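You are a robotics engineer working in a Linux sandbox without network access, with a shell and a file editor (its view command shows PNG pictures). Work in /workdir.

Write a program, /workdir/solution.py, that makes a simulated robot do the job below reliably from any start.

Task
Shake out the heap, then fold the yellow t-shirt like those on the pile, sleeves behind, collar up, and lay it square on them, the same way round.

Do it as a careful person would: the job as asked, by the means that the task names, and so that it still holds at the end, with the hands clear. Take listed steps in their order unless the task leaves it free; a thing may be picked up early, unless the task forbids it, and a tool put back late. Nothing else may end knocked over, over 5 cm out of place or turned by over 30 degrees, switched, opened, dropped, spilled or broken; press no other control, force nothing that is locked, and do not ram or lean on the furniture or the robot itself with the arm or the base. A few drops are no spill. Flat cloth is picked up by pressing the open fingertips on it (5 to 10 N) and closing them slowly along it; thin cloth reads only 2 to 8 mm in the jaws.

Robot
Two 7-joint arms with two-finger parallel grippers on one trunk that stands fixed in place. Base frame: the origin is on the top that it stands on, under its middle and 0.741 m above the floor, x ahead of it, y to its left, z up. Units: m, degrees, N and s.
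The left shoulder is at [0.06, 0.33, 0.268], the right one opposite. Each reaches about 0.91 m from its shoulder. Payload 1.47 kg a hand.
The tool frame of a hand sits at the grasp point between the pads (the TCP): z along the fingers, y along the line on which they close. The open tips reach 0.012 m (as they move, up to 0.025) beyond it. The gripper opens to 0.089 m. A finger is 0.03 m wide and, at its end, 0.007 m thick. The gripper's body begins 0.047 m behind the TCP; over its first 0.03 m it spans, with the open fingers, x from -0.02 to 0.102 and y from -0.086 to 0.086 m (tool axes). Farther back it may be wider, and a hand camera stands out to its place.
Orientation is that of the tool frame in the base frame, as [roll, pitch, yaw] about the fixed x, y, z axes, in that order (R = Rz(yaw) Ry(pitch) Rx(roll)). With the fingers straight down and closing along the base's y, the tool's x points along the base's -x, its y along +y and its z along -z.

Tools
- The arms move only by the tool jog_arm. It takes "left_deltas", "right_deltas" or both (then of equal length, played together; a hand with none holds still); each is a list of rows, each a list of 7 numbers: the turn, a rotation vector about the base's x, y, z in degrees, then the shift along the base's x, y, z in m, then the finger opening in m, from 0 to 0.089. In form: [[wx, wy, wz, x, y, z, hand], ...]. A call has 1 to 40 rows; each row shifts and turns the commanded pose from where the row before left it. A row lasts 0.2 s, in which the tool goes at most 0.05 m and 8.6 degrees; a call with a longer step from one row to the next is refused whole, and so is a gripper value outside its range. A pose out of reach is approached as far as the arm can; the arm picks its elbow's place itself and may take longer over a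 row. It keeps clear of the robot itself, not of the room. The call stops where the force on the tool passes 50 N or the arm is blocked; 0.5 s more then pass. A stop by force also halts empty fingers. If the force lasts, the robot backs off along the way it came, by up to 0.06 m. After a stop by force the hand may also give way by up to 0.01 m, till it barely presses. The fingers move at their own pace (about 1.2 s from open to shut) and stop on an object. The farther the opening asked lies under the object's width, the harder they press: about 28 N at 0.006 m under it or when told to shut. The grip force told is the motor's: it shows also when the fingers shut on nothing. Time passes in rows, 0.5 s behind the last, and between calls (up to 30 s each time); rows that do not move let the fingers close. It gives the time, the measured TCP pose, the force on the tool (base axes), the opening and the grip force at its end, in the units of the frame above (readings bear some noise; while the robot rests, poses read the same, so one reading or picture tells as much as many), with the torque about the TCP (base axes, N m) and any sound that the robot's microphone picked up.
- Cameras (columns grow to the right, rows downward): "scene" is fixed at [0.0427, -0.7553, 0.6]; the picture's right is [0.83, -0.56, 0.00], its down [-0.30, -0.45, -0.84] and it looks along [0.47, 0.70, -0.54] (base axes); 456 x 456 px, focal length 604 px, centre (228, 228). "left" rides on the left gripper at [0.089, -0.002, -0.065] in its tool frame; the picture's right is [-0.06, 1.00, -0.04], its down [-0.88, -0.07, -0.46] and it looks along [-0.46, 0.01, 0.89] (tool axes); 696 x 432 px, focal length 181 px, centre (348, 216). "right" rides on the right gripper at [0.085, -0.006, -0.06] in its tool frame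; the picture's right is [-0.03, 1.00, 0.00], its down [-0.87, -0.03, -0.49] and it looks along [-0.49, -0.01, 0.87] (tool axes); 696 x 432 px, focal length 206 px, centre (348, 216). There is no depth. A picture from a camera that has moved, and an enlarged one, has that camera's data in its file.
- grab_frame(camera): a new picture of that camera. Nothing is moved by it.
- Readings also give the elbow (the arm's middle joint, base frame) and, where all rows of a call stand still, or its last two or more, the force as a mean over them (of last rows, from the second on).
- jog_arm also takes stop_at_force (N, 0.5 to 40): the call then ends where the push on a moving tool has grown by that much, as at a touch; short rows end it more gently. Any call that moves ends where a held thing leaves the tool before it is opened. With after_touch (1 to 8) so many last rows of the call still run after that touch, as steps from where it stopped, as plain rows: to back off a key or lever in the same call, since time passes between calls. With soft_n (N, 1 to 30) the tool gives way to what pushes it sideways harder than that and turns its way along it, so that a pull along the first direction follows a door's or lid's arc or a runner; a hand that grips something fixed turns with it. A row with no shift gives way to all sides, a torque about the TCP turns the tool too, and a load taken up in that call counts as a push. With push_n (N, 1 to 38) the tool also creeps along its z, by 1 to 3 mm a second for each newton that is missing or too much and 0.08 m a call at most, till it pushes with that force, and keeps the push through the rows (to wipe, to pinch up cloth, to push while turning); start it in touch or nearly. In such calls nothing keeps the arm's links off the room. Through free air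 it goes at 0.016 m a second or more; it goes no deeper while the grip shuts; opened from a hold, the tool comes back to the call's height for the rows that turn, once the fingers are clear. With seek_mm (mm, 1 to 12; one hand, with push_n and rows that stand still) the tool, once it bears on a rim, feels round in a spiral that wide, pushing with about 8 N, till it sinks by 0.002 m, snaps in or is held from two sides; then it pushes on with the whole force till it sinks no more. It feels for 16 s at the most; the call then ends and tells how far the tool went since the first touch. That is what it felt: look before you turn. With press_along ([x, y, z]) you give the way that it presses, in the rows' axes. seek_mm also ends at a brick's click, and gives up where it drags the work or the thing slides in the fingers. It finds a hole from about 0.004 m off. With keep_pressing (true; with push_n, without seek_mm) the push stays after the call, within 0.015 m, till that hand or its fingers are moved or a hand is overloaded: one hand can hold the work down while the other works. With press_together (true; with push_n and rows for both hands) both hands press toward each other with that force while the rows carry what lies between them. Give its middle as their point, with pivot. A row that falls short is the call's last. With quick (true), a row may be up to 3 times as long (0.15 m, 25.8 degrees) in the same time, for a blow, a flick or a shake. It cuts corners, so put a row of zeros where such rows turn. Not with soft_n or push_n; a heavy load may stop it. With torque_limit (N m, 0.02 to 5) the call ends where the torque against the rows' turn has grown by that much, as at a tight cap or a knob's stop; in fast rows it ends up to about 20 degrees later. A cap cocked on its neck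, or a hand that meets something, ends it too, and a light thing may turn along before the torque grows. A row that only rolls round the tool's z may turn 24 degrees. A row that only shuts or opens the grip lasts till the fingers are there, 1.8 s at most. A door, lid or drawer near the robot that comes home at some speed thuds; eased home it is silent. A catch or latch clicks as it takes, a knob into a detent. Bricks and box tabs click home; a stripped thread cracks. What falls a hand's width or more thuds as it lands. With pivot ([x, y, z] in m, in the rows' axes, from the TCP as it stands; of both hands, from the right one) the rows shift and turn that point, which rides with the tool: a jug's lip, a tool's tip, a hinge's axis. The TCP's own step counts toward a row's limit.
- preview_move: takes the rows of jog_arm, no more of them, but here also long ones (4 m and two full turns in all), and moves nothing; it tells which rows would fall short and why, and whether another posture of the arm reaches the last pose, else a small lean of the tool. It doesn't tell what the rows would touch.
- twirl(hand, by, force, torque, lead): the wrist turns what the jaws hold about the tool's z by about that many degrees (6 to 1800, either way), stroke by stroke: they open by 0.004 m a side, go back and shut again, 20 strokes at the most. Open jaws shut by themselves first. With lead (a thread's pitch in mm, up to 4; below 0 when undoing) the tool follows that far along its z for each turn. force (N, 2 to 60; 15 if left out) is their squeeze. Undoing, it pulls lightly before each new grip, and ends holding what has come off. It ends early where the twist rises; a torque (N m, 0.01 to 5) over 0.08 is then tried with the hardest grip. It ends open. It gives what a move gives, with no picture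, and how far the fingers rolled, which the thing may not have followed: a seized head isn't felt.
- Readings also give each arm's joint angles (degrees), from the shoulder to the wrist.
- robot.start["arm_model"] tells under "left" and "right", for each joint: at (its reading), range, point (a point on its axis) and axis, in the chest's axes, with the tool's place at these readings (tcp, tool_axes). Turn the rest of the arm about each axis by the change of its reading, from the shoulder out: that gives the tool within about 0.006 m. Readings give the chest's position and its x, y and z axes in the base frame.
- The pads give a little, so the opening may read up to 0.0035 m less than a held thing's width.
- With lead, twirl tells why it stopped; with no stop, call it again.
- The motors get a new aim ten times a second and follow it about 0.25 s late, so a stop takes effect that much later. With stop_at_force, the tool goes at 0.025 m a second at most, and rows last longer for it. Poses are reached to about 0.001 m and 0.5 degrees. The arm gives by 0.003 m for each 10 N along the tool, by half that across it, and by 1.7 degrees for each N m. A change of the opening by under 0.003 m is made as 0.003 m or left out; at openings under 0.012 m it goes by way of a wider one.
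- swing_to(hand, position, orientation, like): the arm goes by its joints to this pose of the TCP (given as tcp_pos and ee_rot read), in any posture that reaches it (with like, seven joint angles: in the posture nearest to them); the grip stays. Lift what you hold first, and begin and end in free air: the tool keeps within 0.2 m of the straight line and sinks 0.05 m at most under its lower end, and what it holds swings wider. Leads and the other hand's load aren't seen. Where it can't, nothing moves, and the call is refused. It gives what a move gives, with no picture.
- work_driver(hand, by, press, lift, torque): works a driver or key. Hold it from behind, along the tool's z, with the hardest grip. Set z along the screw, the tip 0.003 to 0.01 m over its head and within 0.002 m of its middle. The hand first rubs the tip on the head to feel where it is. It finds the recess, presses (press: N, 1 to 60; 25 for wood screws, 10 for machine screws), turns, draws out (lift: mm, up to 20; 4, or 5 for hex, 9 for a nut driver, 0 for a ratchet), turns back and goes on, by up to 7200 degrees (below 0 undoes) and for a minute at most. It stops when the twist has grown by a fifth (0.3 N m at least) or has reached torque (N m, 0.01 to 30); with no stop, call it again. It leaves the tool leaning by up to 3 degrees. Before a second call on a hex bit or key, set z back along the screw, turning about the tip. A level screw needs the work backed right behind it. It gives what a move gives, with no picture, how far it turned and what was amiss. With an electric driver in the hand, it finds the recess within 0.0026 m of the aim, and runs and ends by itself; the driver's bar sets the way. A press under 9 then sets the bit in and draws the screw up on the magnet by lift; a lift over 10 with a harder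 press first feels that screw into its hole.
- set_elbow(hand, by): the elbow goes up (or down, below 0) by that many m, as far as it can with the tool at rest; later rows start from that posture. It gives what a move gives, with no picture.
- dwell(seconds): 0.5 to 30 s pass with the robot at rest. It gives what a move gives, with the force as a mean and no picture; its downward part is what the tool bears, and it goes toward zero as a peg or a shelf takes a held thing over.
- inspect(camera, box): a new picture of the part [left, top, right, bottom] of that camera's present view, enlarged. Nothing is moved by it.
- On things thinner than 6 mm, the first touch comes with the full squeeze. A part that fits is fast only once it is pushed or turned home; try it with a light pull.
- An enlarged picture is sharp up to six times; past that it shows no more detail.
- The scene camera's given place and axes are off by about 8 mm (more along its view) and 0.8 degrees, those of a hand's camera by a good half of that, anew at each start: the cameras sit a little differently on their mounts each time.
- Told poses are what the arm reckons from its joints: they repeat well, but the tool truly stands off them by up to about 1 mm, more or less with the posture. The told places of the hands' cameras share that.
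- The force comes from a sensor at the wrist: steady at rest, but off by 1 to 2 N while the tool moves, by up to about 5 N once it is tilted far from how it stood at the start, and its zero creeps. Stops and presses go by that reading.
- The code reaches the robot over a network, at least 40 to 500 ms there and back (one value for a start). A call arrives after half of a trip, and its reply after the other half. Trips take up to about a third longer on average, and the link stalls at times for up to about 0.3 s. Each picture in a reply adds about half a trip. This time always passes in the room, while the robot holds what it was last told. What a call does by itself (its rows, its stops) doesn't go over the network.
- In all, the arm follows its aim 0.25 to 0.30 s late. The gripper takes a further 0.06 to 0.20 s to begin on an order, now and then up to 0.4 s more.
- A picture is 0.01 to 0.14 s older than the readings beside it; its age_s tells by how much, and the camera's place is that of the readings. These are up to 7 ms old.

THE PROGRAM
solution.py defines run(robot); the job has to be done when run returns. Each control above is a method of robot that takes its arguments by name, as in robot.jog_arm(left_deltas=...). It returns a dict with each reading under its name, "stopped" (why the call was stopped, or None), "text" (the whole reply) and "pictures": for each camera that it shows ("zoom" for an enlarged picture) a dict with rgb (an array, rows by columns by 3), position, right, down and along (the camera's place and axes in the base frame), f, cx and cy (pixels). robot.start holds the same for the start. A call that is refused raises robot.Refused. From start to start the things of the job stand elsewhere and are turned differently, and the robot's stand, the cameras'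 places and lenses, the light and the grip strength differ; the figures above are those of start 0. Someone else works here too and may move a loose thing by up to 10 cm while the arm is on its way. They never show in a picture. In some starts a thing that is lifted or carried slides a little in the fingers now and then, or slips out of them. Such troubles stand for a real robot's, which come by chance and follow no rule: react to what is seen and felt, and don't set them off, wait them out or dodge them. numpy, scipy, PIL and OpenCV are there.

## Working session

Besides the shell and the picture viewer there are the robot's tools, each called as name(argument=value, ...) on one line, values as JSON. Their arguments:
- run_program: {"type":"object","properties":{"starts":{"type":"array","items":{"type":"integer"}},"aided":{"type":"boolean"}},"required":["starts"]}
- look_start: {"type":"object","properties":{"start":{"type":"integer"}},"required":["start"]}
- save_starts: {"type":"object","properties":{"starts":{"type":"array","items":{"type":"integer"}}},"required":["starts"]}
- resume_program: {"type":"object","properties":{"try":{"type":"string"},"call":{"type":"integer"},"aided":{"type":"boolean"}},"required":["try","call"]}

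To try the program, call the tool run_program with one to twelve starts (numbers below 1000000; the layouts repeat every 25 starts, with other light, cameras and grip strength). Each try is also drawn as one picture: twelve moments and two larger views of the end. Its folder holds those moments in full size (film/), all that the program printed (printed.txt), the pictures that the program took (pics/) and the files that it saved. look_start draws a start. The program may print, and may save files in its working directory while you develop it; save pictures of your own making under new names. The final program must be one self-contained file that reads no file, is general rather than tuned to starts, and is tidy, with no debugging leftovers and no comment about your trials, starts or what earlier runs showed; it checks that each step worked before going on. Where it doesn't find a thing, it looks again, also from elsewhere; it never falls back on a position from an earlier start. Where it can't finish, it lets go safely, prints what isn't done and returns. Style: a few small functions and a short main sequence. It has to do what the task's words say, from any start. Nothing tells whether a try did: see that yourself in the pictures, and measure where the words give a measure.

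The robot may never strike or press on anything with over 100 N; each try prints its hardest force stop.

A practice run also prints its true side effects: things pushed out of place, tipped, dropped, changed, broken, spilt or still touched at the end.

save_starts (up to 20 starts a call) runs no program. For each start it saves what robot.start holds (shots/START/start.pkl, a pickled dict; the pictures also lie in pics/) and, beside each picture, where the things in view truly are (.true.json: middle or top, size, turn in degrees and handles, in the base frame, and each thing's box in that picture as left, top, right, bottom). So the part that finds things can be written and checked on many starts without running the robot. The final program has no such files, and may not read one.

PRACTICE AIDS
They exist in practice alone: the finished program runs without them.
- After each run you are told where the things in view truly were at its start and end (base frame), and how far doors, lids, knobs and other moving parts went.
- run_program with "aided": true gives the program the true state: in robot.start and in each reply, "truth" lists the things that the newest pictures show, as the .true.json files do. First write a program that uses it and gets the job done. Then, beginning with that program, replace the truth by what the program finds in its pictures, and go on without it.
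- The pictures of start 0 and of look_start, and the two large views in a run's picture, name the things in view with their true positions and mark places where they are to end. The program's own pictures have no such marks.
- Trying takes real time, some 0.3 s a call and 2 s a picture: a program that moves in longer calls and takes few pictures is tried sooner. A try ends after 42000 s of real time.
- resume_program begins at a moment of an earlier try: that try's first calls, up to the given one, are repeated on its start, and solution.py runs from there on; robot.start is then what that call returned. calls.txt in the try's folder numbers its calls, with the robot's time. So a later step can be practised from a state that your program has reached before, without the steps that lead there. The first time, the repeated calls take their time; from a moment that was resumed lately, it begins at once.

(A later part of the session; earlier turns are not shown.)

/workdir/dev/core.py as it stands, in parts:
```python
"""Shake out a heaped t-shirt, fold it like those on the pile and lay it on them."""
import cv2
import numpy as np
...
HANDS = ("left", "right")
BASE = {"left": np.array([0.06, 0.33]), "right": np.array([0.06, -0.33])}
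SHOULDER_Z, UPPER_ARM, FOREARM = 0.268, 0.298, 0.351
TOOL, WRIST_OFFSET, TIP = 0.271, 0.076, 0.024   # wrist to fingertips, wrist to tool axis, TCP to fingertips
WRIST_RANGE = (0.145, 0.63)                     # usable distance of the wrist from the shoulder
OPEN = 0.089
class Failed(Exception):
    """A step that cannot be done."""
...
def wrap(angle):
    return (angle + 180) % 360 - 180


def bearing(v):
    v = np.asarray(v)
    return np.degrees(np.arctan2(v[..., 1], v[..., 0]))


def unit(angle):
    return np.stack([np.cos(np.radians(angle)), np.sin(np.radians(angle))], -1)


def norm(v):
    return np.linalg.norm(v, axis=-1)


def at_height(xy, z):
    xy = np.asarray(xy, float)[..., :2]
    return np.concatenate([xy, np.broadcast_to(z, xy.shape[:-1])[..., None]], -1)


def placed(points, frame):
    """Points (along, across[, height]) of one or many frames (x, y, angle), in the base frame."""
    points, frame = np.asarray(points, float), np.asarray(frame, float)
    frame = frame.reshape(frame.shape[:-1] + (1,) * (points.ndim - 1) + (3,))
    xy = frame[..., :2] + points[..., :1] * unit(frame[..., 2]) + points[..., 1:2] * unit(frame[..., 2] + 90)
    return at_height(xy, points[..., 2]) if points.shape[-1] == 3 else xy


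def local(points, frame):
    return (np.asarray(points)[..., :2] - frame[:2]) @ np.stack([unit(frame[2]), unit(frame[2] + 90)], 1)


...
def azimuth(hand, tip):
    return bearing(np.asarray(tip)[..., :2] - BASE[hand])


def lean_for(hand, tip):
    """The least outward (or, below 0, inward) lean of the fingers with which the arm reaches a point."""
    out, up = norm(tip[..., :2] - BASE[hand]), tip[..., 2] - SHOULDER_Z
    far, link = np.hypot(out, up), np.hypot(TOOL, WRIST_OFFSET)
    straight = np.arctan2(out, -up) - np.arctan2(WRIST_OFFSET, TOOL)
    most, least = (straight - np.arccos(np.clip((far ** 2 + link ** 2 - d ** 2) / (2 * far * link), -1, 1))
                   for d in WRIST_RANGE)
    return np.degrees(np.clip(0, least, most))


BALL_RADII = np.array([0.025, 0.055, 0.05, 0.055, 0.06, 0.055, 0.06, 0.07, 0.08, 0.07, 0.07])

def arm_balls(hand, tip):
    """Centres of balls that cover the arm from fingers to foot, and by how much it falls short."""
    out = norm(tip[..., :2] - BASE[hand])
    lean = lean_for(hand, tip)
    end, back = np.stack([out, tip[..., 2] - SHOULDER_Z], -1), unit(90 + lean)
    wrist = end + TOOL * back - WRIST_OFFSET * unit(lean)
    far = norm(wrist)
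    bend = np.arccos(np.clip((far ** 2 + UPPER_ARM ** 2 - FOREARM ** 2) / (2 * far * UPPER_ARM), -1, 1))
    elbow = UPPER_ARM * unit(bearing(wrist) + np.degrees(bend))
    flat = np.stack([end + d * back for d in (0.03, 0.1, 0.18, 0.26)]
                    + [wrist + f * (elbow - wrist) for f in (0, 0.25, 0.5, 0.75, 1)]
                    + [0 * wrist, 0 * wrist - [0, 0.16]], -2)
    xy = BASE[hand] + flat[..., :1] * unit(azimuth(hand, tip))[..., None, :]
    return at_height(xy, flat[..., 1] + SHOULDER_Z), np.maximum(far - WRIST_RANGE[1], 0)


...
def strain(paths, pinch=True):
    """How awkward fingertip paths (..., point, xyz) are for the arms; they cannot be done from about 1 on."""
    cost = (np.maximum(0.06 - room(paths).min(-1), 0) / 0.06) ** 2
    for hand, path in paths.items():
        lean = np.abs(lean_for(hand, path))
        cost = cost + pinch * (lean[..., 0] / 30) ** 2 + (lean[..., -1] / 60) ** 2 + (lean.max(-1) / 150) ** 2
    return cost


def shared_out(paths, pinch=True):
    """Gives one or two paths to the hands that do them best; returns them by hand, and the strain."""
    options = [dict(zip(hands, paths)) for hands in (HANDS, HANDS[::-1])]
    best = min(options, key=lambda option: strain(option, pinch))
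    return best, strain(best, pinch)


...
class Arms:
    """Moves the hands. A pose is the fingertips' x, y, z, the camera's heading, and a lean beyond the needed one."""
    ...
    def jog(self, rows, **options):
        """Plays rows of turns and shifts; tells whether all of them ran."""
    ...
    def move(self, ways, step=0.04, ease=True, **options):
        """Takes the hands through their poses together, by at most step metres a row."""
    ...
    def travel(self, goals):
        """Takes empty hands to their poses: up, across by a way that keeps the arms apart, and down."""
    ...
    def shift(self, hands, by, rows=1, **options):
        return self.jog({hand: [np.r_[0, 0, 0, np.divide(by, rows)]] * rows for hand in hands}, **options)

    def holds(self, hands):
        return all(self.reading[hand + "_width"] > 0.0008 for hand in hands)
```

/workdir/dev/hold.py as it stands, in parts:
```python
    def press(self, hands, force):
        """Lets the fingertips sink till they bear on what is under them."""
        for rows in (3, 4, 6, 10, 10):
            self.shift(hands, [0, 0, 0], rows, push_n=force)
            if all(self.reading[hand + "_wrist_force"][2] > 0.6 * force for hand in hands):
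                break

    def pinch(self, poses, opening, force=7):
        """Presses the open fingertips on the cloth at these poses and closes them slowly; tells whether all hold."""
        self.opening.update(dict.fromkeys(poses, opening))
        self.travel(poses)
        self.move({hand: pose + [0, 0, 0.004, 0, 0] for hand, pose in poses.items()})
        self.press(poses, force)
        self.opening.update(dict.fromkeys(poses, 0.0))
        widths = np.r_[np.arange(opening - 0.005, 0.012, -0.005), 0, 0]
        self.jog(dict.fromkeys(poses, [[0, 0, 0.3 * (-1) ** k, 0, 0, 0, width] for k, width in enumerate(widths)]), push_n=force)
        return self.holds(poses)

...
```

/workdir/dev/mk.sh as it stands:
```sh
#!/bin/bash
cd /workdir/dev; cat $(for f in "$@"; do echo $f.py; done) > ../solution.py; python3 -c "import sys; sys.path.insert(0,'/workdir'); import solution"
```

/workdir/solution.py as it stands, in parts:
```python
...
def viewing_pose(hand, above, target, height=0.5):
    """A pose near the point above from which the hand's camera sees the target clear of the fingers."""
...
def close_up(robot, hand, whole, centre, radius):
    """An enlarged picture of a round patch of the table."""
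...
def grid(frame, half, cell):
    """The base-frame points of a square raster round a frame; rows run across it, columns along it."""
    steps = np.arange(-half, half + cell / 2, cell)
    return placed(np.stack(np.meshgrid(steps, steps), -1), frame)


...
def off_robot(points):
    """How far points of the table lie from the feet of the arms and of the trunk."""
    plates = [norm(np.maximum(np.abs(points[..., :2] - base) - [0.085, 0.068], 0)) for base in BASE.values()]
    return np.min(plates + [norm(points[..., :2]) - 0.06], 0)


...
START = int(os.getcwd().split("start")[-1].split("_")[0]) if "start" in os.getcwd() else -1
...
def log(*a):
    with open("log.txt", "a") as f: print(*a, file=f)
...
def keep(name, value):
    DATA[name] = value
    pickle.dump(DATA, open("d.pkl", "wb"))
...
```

```bash
cd /workdir
python3 - <<'E'
s=open('dev/core.py').read()
a=s.index("def lean_for"); b=s.index("BALL_RADII =")
s=s[:a]+'''def lean_for(hand, tip):
    """How far the fingers must lean outward to reach a far point, or (below 0) inward for a near one."""
    out, up = norm(tip[..., :2] - BASE[hand]), tip[..., 2] - SHOULDER_Z
    far, link = np.hypot(out, up), np.hypot(TOOL, WRIST_OFFSET)
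    slack = np.arccos(np.clip((far ** 2 + link ** 2 - WRIST_REACH ** 2) / (2 * far * link), -1, 1))
    outward = np.degrees(np.arctan2(out, -up) - np.arctan2(WRIST_OFFSET, TOOL) - slack)
    return np.maximum(outward, 0) - np.interp(out, [0.08, 0.22], [31, 0])


'''+s[b:]
s=s.replace('WRIST_RANGE = (0.145, 0.63)                     # usable distance of the wrist from the shoulder','WRIST_REACH = 0.63').replace("WRIST_RANGE[1]","WRIST_REACH")
s=s.replace("pinch * (lean[..., 0] / 30) ** 2","pinch * (lean[..., 0] / 20) ** 2")
open('dev/core.py','w').write(s)
h=open('dev/hold.py').read()
h=h[:h.index("    def pinch")]+'''    def pinch(self, poses, opening):
        """Presses the open fingertips on the cloth at these poses and closes them slowly."""
        self.opening.update(dict.fromkeys(poses, opening))
        self.travel(poses)
        if not self.move({hand: pose + [0, 0, 0.006, 0, 0] for hand, pose in poses.items()}):
            raise Failed("the hands do not get down to the cloth")
        self.press(poses, 7)
        self.opening.update(dict.fromkeys(poses, 0.0))
        widths = np.r_[np.arange(opening - 0.005, 0.012, -0.005), 0, 0]
        self.jog(dict.fromkeys(poses, [[0, 0, 0.3 * (-1) ** k, 0, 0, 0, w] for k, w in enumerate(widths)]), push_n=7)
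        return self.holds(poses)

    def carry(self, ways, step=0.035, **options):
        if not (self.move(ways, step, **options) and self.holds(ways)):
            raise Failed("the shirt slipped or the arms were stopped")

    def release(self, hands):
        self.opening.update(dict.fromkeys(hands, 0.035))
        self.jog({hand: [[0, 0, 0, 0, 0, up] for up in [0.002] * 4 + [0.03] * 3] for hand in hands})
'''
open('dev/hold.py','w').write(h)
E
cat > dev/job.py <<'E'


# ---------------------------------------------------------------- ways of two hands

# Points of the shirt: along it from the hem, across it from its middle, and above the table.
HALF_OUTLINE = np.array([[0, 0], [0, .08], [0, .16], [.09, .16], [.18, .16], [.26, .16], [.26, .195], [.33, .2],
                         [.39, .16], [.435, .055], [.425, 0]])
OUTLINE = np.vstack([HALF_OUTLINE, HALF_OUTLINE[-2:0:-1] * [1, -1]])
HEM_GRIP, SLEEVE_GRIP, SHOULDER_GRIP = np.array([[0.019, 0.143], [0.325, 0.17], [0.402, 0.07]])
SIDE_FOLD = 0.092
LAYING = np.array([[0.47, 0, 0.46], [0.38, 0, 0.4], [0.05, 0, 0.045], [0.01, 0, 0.008]])


def between(middles, line, span):
    """Both hands' fingertips, a span apart round these middles; line is the bearing from right to left."""
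    half = at_height(np.asarray(span)[..., None] / 2 * unit(line), 0)
    return {"left": middles + half, "right": middles - half}


def on_both_sides(point, frames, sign):
    """The fingertips on a point of the shirt and on its mirror image; with sign 1 the left hand has the point."""
    return between(placed([[point[0], 0, 0]], frames), frames[..., 2:] + 90 * sign, 2 * point[1])


def side_fold(frames, side):
    """The paths on which a hem corner and a sleeve are turned over onto the back."""
    arc = np.array([[1, 0], [0.5, 0.6], [0, 0.8], [-0.5, 0.55], [-1, 0.2]])
    return [placed([[along, side * (SIDE_FOLD + out), up] for out, up in arc * (across - SIDE_FOLD)], frames)
            for along, across in (HEM_GRIP, SLEEVE_GRIP)]


def joined(*paths):
    """Two-hand paths, linked by moves in which the line between the hands turns without the arms crossing."""
    whole = paths[0]
    for path in paths[1:]:
        ends = [(p["left"][k], p["right"][k]) for p, k in ((whole, -1), (path, 0))]
        link = np.linspace(*[[*(a + b) / 2, 90 + wrap(bearing(a - b) - 90), norm(a - b)] for a, b in ends], 6)[1:-1]
        link = between(link[:, :3], link[:, 3], link[:, 4])
        whole = {hand: np.vstack([whole[hand], link[hand], path[hand]]) for hand in HANDS}
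    return whole


def posed(paths):
    """Poses for two paths: jaws closing square to the line between the hands, unless they would not be level."""
    line = paths["left"] - paths["right"]
    options = []
    for hand in HANDS:
        out, lean = azimuth(hand, paths[hand]), lean_for(hand, paths[hand][0])
        options.append([])
        for turn in range(0, 360, 15):
            roll = np.unwrap(wrap(bearing(line) + turn - out), period=360)
            cost = unit(turn)[1] ** 2 + (lean * unit(roll[0])[1] / 6) ** 2 + (np.abs(roll).max() / 165) ** 12
            options[-1].append((cost, np.c_[paths[hand], out + roll, 0 * out]))

    def cost_of(left, right):
        gap = np.min([norm(left[1][:, :2] + a * unit(left[1][:, 3]) - right[1][:, :2] - b * unit(right[1][:, 3]))
                      for a, b in ((0, 0.09), (0.09, 0), (0.09, 0.09))])
        return left[0] + right[0] + 100 * max(0.115 - gap, 0)

    best = min(itertools.product(*options), key=lambda both: cost_of(*both))
    return {hand: option[1] for hand, option in zip(HANDS, best)}


def part(ways, which):
    return {hand: way[which] for hand, way in ways.items()}


def best_place(bench, sign, span, afterwards):
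    """The frame at which a hanging sheet is best laid down, given what is to be done with it there, and its cost."""
    frames = np.stack(np.meshgrid(np.arange(0.1, 0.66, 0.015), np.arange(-0.5, 0.5, 0.015), np.arange(-180, 180, 7.5)), -1)
    frames = frames[bench.free(frames[..., :2]) > 0.12]
    frames[:, :2] -= 0.22 * unit(frames[:, 2])
    free = bench.free(placed(np.vstack([OUTLINE, [[0, span / 2], [0, -span / 2]]]), frames)).min(-1)
    roomy = np.argsort(-free)[:4000]
    frames, free = frames[roomy], free[roomy]
    cost = strain(between(placed(LAYING, frames), frames[:, 2:] + 90 * sign, span), pinch=False)
    cost += afterwards(frames) + (np.maximum(0.025 - free, 0) / (0.03 if afterwards is to_fold else 0.06)) ** 2
    return frames[cost.argmin()], cost.min()


def to_open(frames):
    return np.min([strain(on_both_sides([0.28, 0.18], frames, sign)) for sign in (1, -1)], 0)


def to_change_hands(frames):
    return sum(strain(on_both_sides(HEM_GRIP, frames, sign)) for sign in (1, -1))


def to_fold(frames):
    sides = [np.min([strain(dict(zip(hands, side_fold(frames, side)))) for hands in (HANDS, HANDS[::-1])], 0)
             for side in (1, -1)]
    return sum(sides) + 2 * strain(on_both_sides(SHOULDER_GRIP, frames, 1))


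# ---------------------------------------------------------------- the job

def grip(arms, bench, ways, opening, inward):
    """Pinches the cloth where the ways begin; a hand that comes up empty tries again farther in."""
    poses = {hand: way[0] + [0, 0, 0.003, 0, 0] for hand, way in ways.items()}
    for _ in range(3):
        if arms.pinch(poses, opening):
            return
        for hand, pose in poses.items():
            pose[:2] += (not arms.holds([hand])) * 0.008 * unit(bearing(inward - pose[:2]))
        arms.release(poses)
    raise Failed("the fingers do not get hold of the cloth")


def stretch(arms, most):
    """Draws the hands apart till the cloth between them is taut; returns their span."""
    def span_and_pull():
        line = arms.pose("left")[:3] - arms.pose("right")[:3]
        pull = np.subtract(arms.reading["right_wrist_force"], arms.reading["left_wrist_force"]) / 2
        return norm(line), line / norm(line), pull @ line / norm(line)

    arms.shift(HANDS, [0, 0, 0], 3)
    span, line, slack = span_and_pull()
    pull = slack
    while span < most and pull - slack < 0.7:
        arms.jog({hand: [np.r_[0, 0, 0, sign * 0.013 * line]] + [np.zeros(6)] * 3 for hand, sign in zip(HANDS, (1, -1))})
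        if not arms.holds(HANDS):
            raise Failed("the shirt slipped")
        span, line, pull = span_and_pull()
    return span


def shake(arms):
    arms.jog(dict.fromkeys(HANDS, [[0, 0, 0, 0, 0, up] for up in (-0.07, 0, 0.07, 0) * 2]), quick=True)


def shake_and_lay(arms, bench, picks, inward, frame, sign, most=0.0):
    """Lifts the shirt by two points, shakes it and draws it down onto the table so that it trails along the frame."""
    span = norm(picks["left"][0] - picks["right"][0])

    def way(wide):
        paths = joined({hand: tip + [[0, 0, 0], [0, 0, 0.15]] for hand, tip in picks.items()},
                       between(at_height([bench.middle], 0.52), 90, span),
                       between(placed(LAYING, frame), frame[2] + 90 * sign, span))
        poses = posed({hand: path + [0, 0, bench.z] for hand, path in paths.items()})
        apart = (paths["left"] - paths["right"]) * (wide / span - 1) / 2
        poses["left"][:, :3] += apart
        poses["right"][:, :3] -= apart
        return poses

    grip(arms, bench, way(span), 0.04 if most else 0.032, inward)
    arms.carry(part(way(span), np.s_[1:7]), 0.045)
    ways = way(stretch(arms, most) if most else span)
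    shake(arms)
    arms.carry(part(ways, np.s_[7:12]))
    arms.shift(HANDS, [0, 0, 0], 3)
    arms.carry(part(ways, np.s_[12:]))
    arms.release(HANDS)


def put_down(arms, bench):
    """Lets go of the shirt; if it hangs from a hand, after drawing it down along the middle of the table."""
    for hand, other in (HANDS, HANDS[::-1]):
        if arms.holds([hand]):
            arms.release([other])
            path = at_height(bench.middle, bench.z) + [[0, 0, 0.55], [0.13, 0, 0.5], [-0.15, 0, 0.03]]
            ways = {hand: path, other: at_height(BASE[other] + [0.3, 0.7 * BASE[other][1]], 0.4) + 0 * path}
            arms.move({h: np.c_[way, azimuth(h, way), np.zeros(3)] for h, way in ways.items()})
    arms.release(HANDS)


def spread_out(arms, bench):
    """Shakes the shirt out till it lies flat on its front where it can be folded; returns its frame."""
    shirt = bench.look(arms)
    if shirt.hem is None:
        picks, _ = shared_out(at_height(shirt.corners, 0)[:, None])
        (frame, _), sign = min(((best_place(bench, s, 0.42, to_open), s) for s in (1, -1)), key=lambda o: o[0][1])
        note("open", frame, sign)
        return shake_and_lay(arms, bench, picks, shirt.middle, frame, sign, most=0.46)
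    if shirt.flat and not shirt.face_up and to_fold(shirt.hem) < 3:
        return shirt.hem
    plans = []
    for sign in (1, -1):
        picks = on_both_sides(HEM_GRIP, shirt.hem, sign)
        choices = [(laid, to_change_hands, 3) for laid in (1, -1)]
        if shirt.face_up is not None:
            choices.append((-sign if shirt.face_up else sign, to_fold, 0))
        for laid, afterwards, delay in choices:
            frame, cost = best_place(bench, laid, 2 * HEM_GRIP[1], afterwards)
            plans.append((2 * strain(picks) + cost + delay, picks, frame, laid))
    cost, picks, frame, laid = min(plans, key=lambda plan: plan[0])
    note("hem", frame, laid, cost)
    shake_and_lay(arms, bench, picks, shirt.middle, frame, laid)


def fold_side(arms, bench, frame, side):
    paths, _ = shared_out([path + [0, 0, bench.z] for path in side_fold(frame, side)])
    ways = posed(paths)
    grip(arms, bench, ways, 0.03, placed([0.22, 0], frame))
    arms.carry(part(ways, np.s_[1:]), 0.03)
    arms.release(HANDS)


def lay_on_pile(arms, bench, strip):
    """Lifts the strip by its shoulders, lays its lower half on the pile and folds the upper half over it."""
    span, length = 2 * SHOULDER_GRIP[1], SHOULDER_GRIP[0]
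    pile = bench.pile + [0, 0, 180]

    def path(points, frame, z):
        return between(placed(np.insert(points, 1, 0, axis=1) + [0, 0, z], frame), frame[2] + 90, span)

    def poses(paths):
        line = bearing(paths["left"] - paths["right"])
        crowded = {hand: np.maximum(-lean_for(other, paths[other]), 0) for hand, other in (HANDS, HANDS[::-1])}
        return {hand: np.c_[paths[hand], line + 180 + turn, 1.3 * crowded[hand]] for hand, turn in zip(HANDS, TURNS)}

    lifting = path([[length, 0], [0.75 * length, 0.2], [0.25 * length, length + 0.08]], strip, bench.z)
    grip(arms, bench, poses(lifting), 0.03, strip[:2])
    arms.carry(part(poses(lifting), np.s_[1:]))
    snap(arms, "hang", strip)
    trial = path([[0.13, length + 0.02], [0.19, length - 0.02], [0.3, length - 0.11]], strip, bench.z)
    arms.carry(poses(trial))
    snap(arms, "trial", strip)
    folding = path([[-0.085, length + 0.033], [-0.025, length - 0.022], [0.155, 0.19], [0.02, 0.135], [-0.06, 0.045], [-0.078, 0.018]],
                   pile, bench.pile_z)
    ways = poses(joined(part(lifting, np.s_[-1:]), folding))
    arms.carry(part(ways, np.s_[:6]))
    snap(arms, "over", pile)
    arms.carry(part(ways, np.s_[6:8]), 0.03)
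    snap(arms, "half", pile)
    arms.carry(part(ways, np.s_[8:]), 0.03)
    arms.release(HANDS)


def run(robot):
    arms = Arms(robot)
    bench = Bench(arms)
    for _ in range(6):
        try:
            frame = spread_out(arms, bench)
            if frame is not None:
                for side in (1, -1):
                    fold_side(arms, bench, frame, side)
                    bench.look(arms)
                lay_on_pile(arms, bench, frame)
                bench.look(arms)
                final(arms, bench)
                return
        except Failed as why:
            print(why)
            put_down(arms, bench)
            bench.look(arms)
            return
E
sed -i 's/^import cv2$/import itertools\n\nimport cv2/' dev/core.py
cat > dev/stub.py <<'E'

from types import SimpleNamespace
LAY = pickle.load(open("/workdir/dev/layouts.pkl", "rb"))
TURNS = (-38, 38) if START % 2 else (38, -38)
def note(*a):
    a = [np.round(x, 3).tolist() if isinstance(x, (np.ndarray, np.floating, float)) else x for x in a]
    print(*a); log(*a)
SURVEY = {"left": np.array([0.39, 0.23, 0.55, -17, 22]), "right": np.array([0.41, -0.26, 0.55, 11, 24])}
PARKED = {h: np.r_[BASE[h] + [0.3, 0.4 * BASE[h][1]], 0.4, 0, 0] for h in HANDS}
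def shirt_of(r):
    T = [t for t in r.get("truth") or [] if "neck" in t]
    return T[0] if T else None
def snap(A, name, F):
    A.shift(HANDS, [0, 0, 0], 3)
    P = {}
    mid = (A.pose("left")[:2] + A.pose("right")[:2]) / 2
    for h in HANDS:
        r = A.robot.grab_frame(camera=h)
        P[h, "full"] = r["pictures"][h]
        P[h] = close_up(A.robot, h, r["pictures"][h], mid, 0.17)
    T = shirt_of(r)
    keep(name, (P, T, {h: A.pose(h) for h in HANDS}))
    if T: note(name, local(np.array(T["own_corners"][:2] + [T["neck"]]), np.r_[mid, F[2]]), [c[2] for c in T["own_corners"][:2]])
def final(A, B):
    A.travel({"left": viewing_pose("left", B.pile[:2], B.pile[:2], 0.35), "right": viewing_pose("right", B.pile[:2] + [0.1, -0.3], B.pile[:2], 0.3)})
    P = {}
    for h in HANDS:
        r = A.robot.grab_frame(camera=h)
        P[h] = close_up(A.robot, h, r["pictures"][h], B.pile[:2], 0.19)
        cv2.imwrite("v_end%s.png" % h, P[h]["rgb"][..., ::-1])
    T = shirt_of(r)
    keep("end", (P, T))
    if T: note("end", local(np.array(T["own_corners"][:2] + [T["neck"]]), B.pile), T["top_z"], T["lies_open"])
class Bench:
    def __init__(self, A=None, n=None):
        l = LAY[START % 25 if n is None else n]
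        self.sides, self.pile, self.count = l["sides"], np.array(l["pile"]), 0
        G = grid([0.4, -0.1, 0], 0.4, 0.01).reshape(-1, 2)
        self.middle = G[(self.free(G) - 0.3 * norm(G - [0.4, 0])).argmax()]
        if A is None: return
        A.opening.update(dict.fromkeys(HANDS, 0.0))
        ok = (self.free(G) > 0.06) & (norm(G - l["shirt"]["centre"][:2]) > 0.22)
        p = G[ok][np.abs(norm(G[ok] - BASE["right"]) - 0.33).argmin()]
        pose = np.r_[p, 0.02, azimuth("right", p), 0]
        A.travel({"right": pose, "left": PARKED["left"]}); A.move({"right": pose}); A.press(["right"], 8)
        self.z = A.pose("right")[2]; self.pile_z = self.z + 0.033
        A.opening.update(dict.fromkeys(HANDS, OPEN))
        cal = []
        for h in HANDS:
            out = azimuth(h, self.pile)
            p = BASE[h] + max(norm(self.pile[:2] - BASE[h]), 0.28) * unit(out)
            for z, roll in ((0.18, -90), (0.42, -90), (0.42, 90), (0.18, 90)):
                A.travel({**PARKED, h: np.r_[p, z, out + roll, 0]})
                r = A.robot.grab_frame(camera=h)
                cal.append((h, close_up(A.robot, h, r["pictures"][h], self.pile[:2], 0.15)))
        keep("cal", (cal, self.z, A.robot.start["truth"]))
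    def free(self, P):
        q = np.abs(local(P, self.pile)) - [.115, .095]
        return np.min([-(P @ self.sides[:, :2].T + self.sides[:, 2]).max(-1), off_robot(P), norm(np.maximum(q, 0)) + np.minimum(q.max(-1), 0)], 0)
    def look(self, A):
        A.opening.update(dict.fromkeys(HANDS, OPEN))
        A.travel(SURVEY)
        P = {}
        for h in HANDS:
            r = A.robot.grab_frame(camera=h)
            T = shirt_of(r)
            P[h, "full"] = r["pictures"][h]
            P[h] = close_up(A.robot, h, r["pictures"][h], np.array([0.42, -0.12]), 0.36)
            P[h, "tight"] = close_up(A.robot, h, r["pictures"][h], np.array(T["centre"][:2]), 0.28)
        name = "s%d" % self.count; self.count += 1
        keep(name, (P, T)); log(name, T)
        cv2.imwrite("v_%s.png" % name, P["right"]["rgb"][..., ::-1])
        C = np.array(T["own_corners"])[:, :2]; mid = C[:2].mean(0); c = np.array(T["centre"][:2])
        S = SimpleNamespace(hem=None, corners=C[2:], middle=c, flat=T["lies_open"] > 0.9, face_up=None)
        if T["lies_open"] > 0.5 and norm(C[0] - C[1]) > 0.27:
            a = bearing(c - mid); a += wrap(2 * (bearing(C[0] - C[1]) + 90 - a)) / 2
            if S.flat: a = bearing(np.array(T["neck"][:2]) - mid)
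            S.hem = np.r_[mid - 0.009 * unit(a), a]
            if T["lies_open"] > 0.72: S.face_up = local(C[0], S.hem)[1] > 0
        note(name, T["lies_open"], S.hem, S.face_up)
        return S
E
dev/mk.sh core hold cam table dbg stub job; cat > dev/t5.py <<'E'
import sys; sys.path.insert(0,'/workdir')
import os; os.chdir('/tmp')
from solution import *
np.set_printoptions(suppress=True,precision=2)
for n in sorted(LAY):
    B=Bench(None,n); t=time.time()
    s=f"{n:2d} {B.middle}"
    for f,signs,span in ((to_open,(1,-1),.42),(to_change_hands,(1,-1),.286),(to_fold,(1,),.286)):
        (F,c),sg=min(((best_place(B,g,span,f),g) for g in signs),key=lambda o:o[0][1])
        s+=f" | {F[0]:.2f} {F[1]:.2f} {F[2]:.0f} {sg:+d} c{c:.2f} fr{B.free(placed(OUTLINE,F)).min():.3f}"
    ll=[int(lean_for(h,p[0])) for side in (1,-1) for h,p in shared_out(side_fold(F,side))[0].items()]+[int(lean_for(h,p[0])) for h,p in on_both_sides(SHOULDER_GRIP,F,1).items()]
    print(s,ll,"%.1fs"%(time.time()-t))
E
python3 dev/t5.py
```

```text
 0 [ 0.39 -0.16] | 0.20 -0.21 15 +1 c0.09 fr0.013 | 0.30 0.06 -68 +1 c0.18 fr0.018 | 0.20 -0.21 15 +1 c0.94 fr0.013 [0, 0, 0, 0, 0, 0] 2.2s
 1 [ 0.39 -0.19] | 0.20 -0.21 15 +1 c0.05 fr0.023 | 0.31 0.03 -75 +1 c0.33 fr0.009 | 0.21 -0.17 8 +1 c0.74 fr0.023 [0, 0, 0, 0, 0, 0] 2.2s
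 2 [ 0.36 -0.18] | 0.57 -0.18 172 -1 c0.08 fr0.015 | 0.30 0.04 -75 +1 c0.24 fr0.012 | 0.14 -0.03 -22 +1 c0.99 fr0.018 [0, 0, -11, 0, 0, 0] 2.2s
 3 [ 0.39 -0.12] | 0.20 -0.17 15 +1 c0.03 fr0.024 | 0.30 0.09 -68 +1 c0.14 fr0.033 | 0.20 -0.11 15 +1 c0.56 fr0.024 [0, 0, 0, 2, 0, 0] 2.7s
 4 [ 0.37 -0.22] | 0.23 -0.25 22 +1 c0.42 fr-0.005 | 0.28 -0.01 -52 +1 c0.58 fr-0.005 | 0.20 -0.24 22 +1 c1.21 fr0.012 [0, 0, 4, 0, 0, 0] 1.8s
 5 [ 0.48 -0.14] | 0.20 -0.21 15 +1 c0.07 fr0.016 | 0.27 -0.03 -52 +1 c0.54 fr0.002 | 0.23 -0.22 22 +1 c0.86 fr0.019 [0, 0, 2, 0, 0, 0] 2.2s
 6 [ 0.4  -0.26] | 0.62 -0.18 -180 -1 c0.03 fr0.026 | 0.31 0.00 -98 +1 c0.45 fr0.000 | 0.20 -0.23 0 +1 c1.28 fr0.024 [0, 0, 2, 0, 4, 0] 2.8s
 7 [ 0.57 -0.15] | 0.20 -0.29 8 +1 c0.06 fr0.030 | 0.29 -0.04 -98 +1 c2.57 fr-0.003 | 0.24 -0.24 8 +1 c0.97 fr0.018 [0, 0, 8, 0, 4, 0] 2.6s
 8 [ 0.45 -0.27] | 0.62 -0.29 172 -1 c0.04 fr0.019 | 0.29 -0.04 -68 +1 c3.00 fr0.001 | 0.24 -0.24 8 +1 c0.97 fr0.018 [0, 0, 8, 0, 4, 0] 2.7s
 9 [ 0.45 -0.22] | 0.69 -0.11 -165 -1 c0.00 fr0.052 | 0.36 0.05 -82 +1 c0.26 fr0.026 | 0.24 -0.12 0 +1 c0.62 fr0.026 [0, 0, 0, 0, 0, 0] 2.9s
10 [ 0.43 -0.21] | 0.22 -0.21 15 +1 c0.04 fr0.035 | 0.29 0.01 -60 +1 c0.42 fr0.007 | 0.22 -0.20 15 +1 c0.68 fr0.021 [0, 0, 0, 0, 0, 0] 2.4s
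11 [ 0.46 -0.09] | 0.63 -0.16 158 -1 c0.01 fr0.026 | 0.30 0.06 -68 +1 c0.17 fr0.023 | 0.24 -0.14 30 +1 c0.56 fr0.025 [0, 0, 0, 1, 0, 0] 3.1s
12 [ 0.48 -0.13] | 0.20 -0.18 15 +1 c0.03 fr0.031 | 0.31 0.03 -75 +1 c0.27 fr0.018 | 0.22 -0.18 15 +1 c0.67 fr0.024 [0, 0, 0, 0, 0, 0] 2.3s
13 [ 0.44 -0.03] | 0.20 -0.10 22 +1 c0.03 fr0.035 | 0.31 0.12 -75 +1 c0.18 fr0.010 | 0.20 -0.12 22 +1 c0.54 fr0.036 [0, 0, 0, 0, 0, 0] 2.1s
15 [ 0.44 -0.19] | 0.66 -0.11 -172 -1 c0.00 fr0.033 | 0.30 0.05 -68 +1 c0.19 fr0.025 | 0.26 -0.14 0 +1 c0.62 fr0.034 [0, 0, 0, 0, 2, 0] 2.8s
16 [ 0.39 -0.09] | 0.23 0.05 -38 +1 c0.09 fr0.027 | 0.27 0.08 -60 +1 c0.18 fr0.019 | 0.26 0.09 -45 +1 c0.62 fr0.023 [0, 0, 0, 0, 1, 0] 2.4s
17 [ 0.49 -0.16] | 0.22 -0.21 15 +1 c0.04 fr0.030 | 0.28 -0.03 -52 +1 c0.51 fr0.006 | 0.22 -0.20 15 +1 c0.70 fr0.020 [0, 0, 0, 0, 0, 0] 2.7s
18 [ 0.41 -0.22] | 0.20 -0.26 8 +1 c0.05 fr0.020 | 0.28 -0.01 -52 +1 c0.41 fr0.010 | 0.20 -0.24 8 +1 c1.21 fr0.020 [0, 0, 6, 0, 0, 0] 2.1s
19 [ 0.49 -0.12] | 0.20 -0.18 15 +1 c0.03 fr0.045 | 0.31 0.04 -75 +1 c0.21 fr0.022 | 0.24 -0.12 0 +1 c0.62 fr0.023 [0, 0, 0, 0, 0, 0] 2.4s
20 [ 0.38 -0.15] | 0.68 -0.11 -172 -1 c0.00 fr0.023 | 0.35 0.07 -90 +1 c0.35 fr0.001 | 0.15 0.00 -30 +1 c0.71 fr0.029 [0, 0, -4, 0, 0, 0] 2.5s
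21 [ 0.52 -0.18] | 0.20 -0.26 8 +1 c0.05 fr0.022 | 0.29 -0.07 -38 +1 c1.17 fr0.014 | 0.24 -0.23 8 +1 c0.75 fr0.025 [0, 0, 5, 0, 2, 0] 2.9s
22 [ 0.43 -0.25] | 0.66 -0.26 -180 -1 c0.00 fr0.036 | 0.27 -0.03 -52 +1 c0.44 fr0.013 | 0.15 0.01 -38 +1 c0.87 fr0.035 [0, 0, -1, 0, 0, 0] 4.3s
23 [ 0.55 -0.16] | 0.20 -0.26 8 +1 c0.04 fr0.032 | 0.30 -0.03 -82 +1 c2.63 fr0.000 | 0.24 -0.23 8 +1 c0.76 fr0.022 [0, 0, 5, 0, 2, 0] 2.3s
24 [ 0.46 -0.07] | 0.20 -0.17 15 +1 c0.03 fr0.028 | 0.31 0.10 -75 +1 c0.14 fr0.022 | 0.21 -0.12 22 +1 c0.54 fr0.031 [0, 0, 0, 0, 0, 0] 2.9s
```

```bash
cd /workdir && ls dev runs | head -120 && wc -l dev/*.py solution.py
```

```text
dev:
base.py
cam.py
core.py
dbg.py
hold.py
job.py
layouts.pkl
m.py
mk.sh
o.py
stub.py
t1.py
t2.py
t3.py
t4.py
t5.py
table.py
u.py
x1.py
x2.py
x3.py
xh.py

runs:
002_start1
004_start0
005_start25
005_start50
005_start75
006_start1
006_start14
006_start16
006_start2
006_start20
006_start3
006_start4
006_start5
006_start6
006_start7
006_start8
006_start9
007_start25
008_start25
009_start0
010_start100
010_start125
010_start150
010_start25
010_start50
010_start75
011_start200
011_start210
011_start211
011_start212
011_start213
011_start215
011_start217
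011_start218
011_start219
011_start221
011_start222
011_start223
012_start201
012_start202
012_start203
012_start204
012_start205
012_start206
012_start207
012_start208
012_start209
012_start216
012_start220
012_start224
013_start0
013_start100
013_start125
013_start25
013_start50
013_start75
014_start0
014_start100
014_start125
014_start25
014_start50
014_start75
015_start0
015_start25
016_start0
016_start100
016_start125
016_start25
016_start50
016_start75
017_start0
017_start100
017_start125
017_start25
017_start50
017_start75
018_start25
019_start25
020_start25
021_start122
021_start147
021_start22
021_start47
021_start72
021_start97
  124 dev/base.py
   60 dev/cam.py
  226 dev/core.py
   21 dev/dbg.py
   27 dev/hold.py
  247 dev/job.py
   18 dev/m.py
   19 dev/o.py
   81 dev/stub.py
   17 dev/t1.py
   12 dev/t2.py
   31 dev/t3.py
   23 dev/t4.py
   12 dev/t5.py
   24 dev/table.py
   20 dev/u.py
  151 dev/x1.py
   23 dev/x2.py
   26 dev/x3.py
   91 dev/xh.py
  686 solution.py
 1939 total
```

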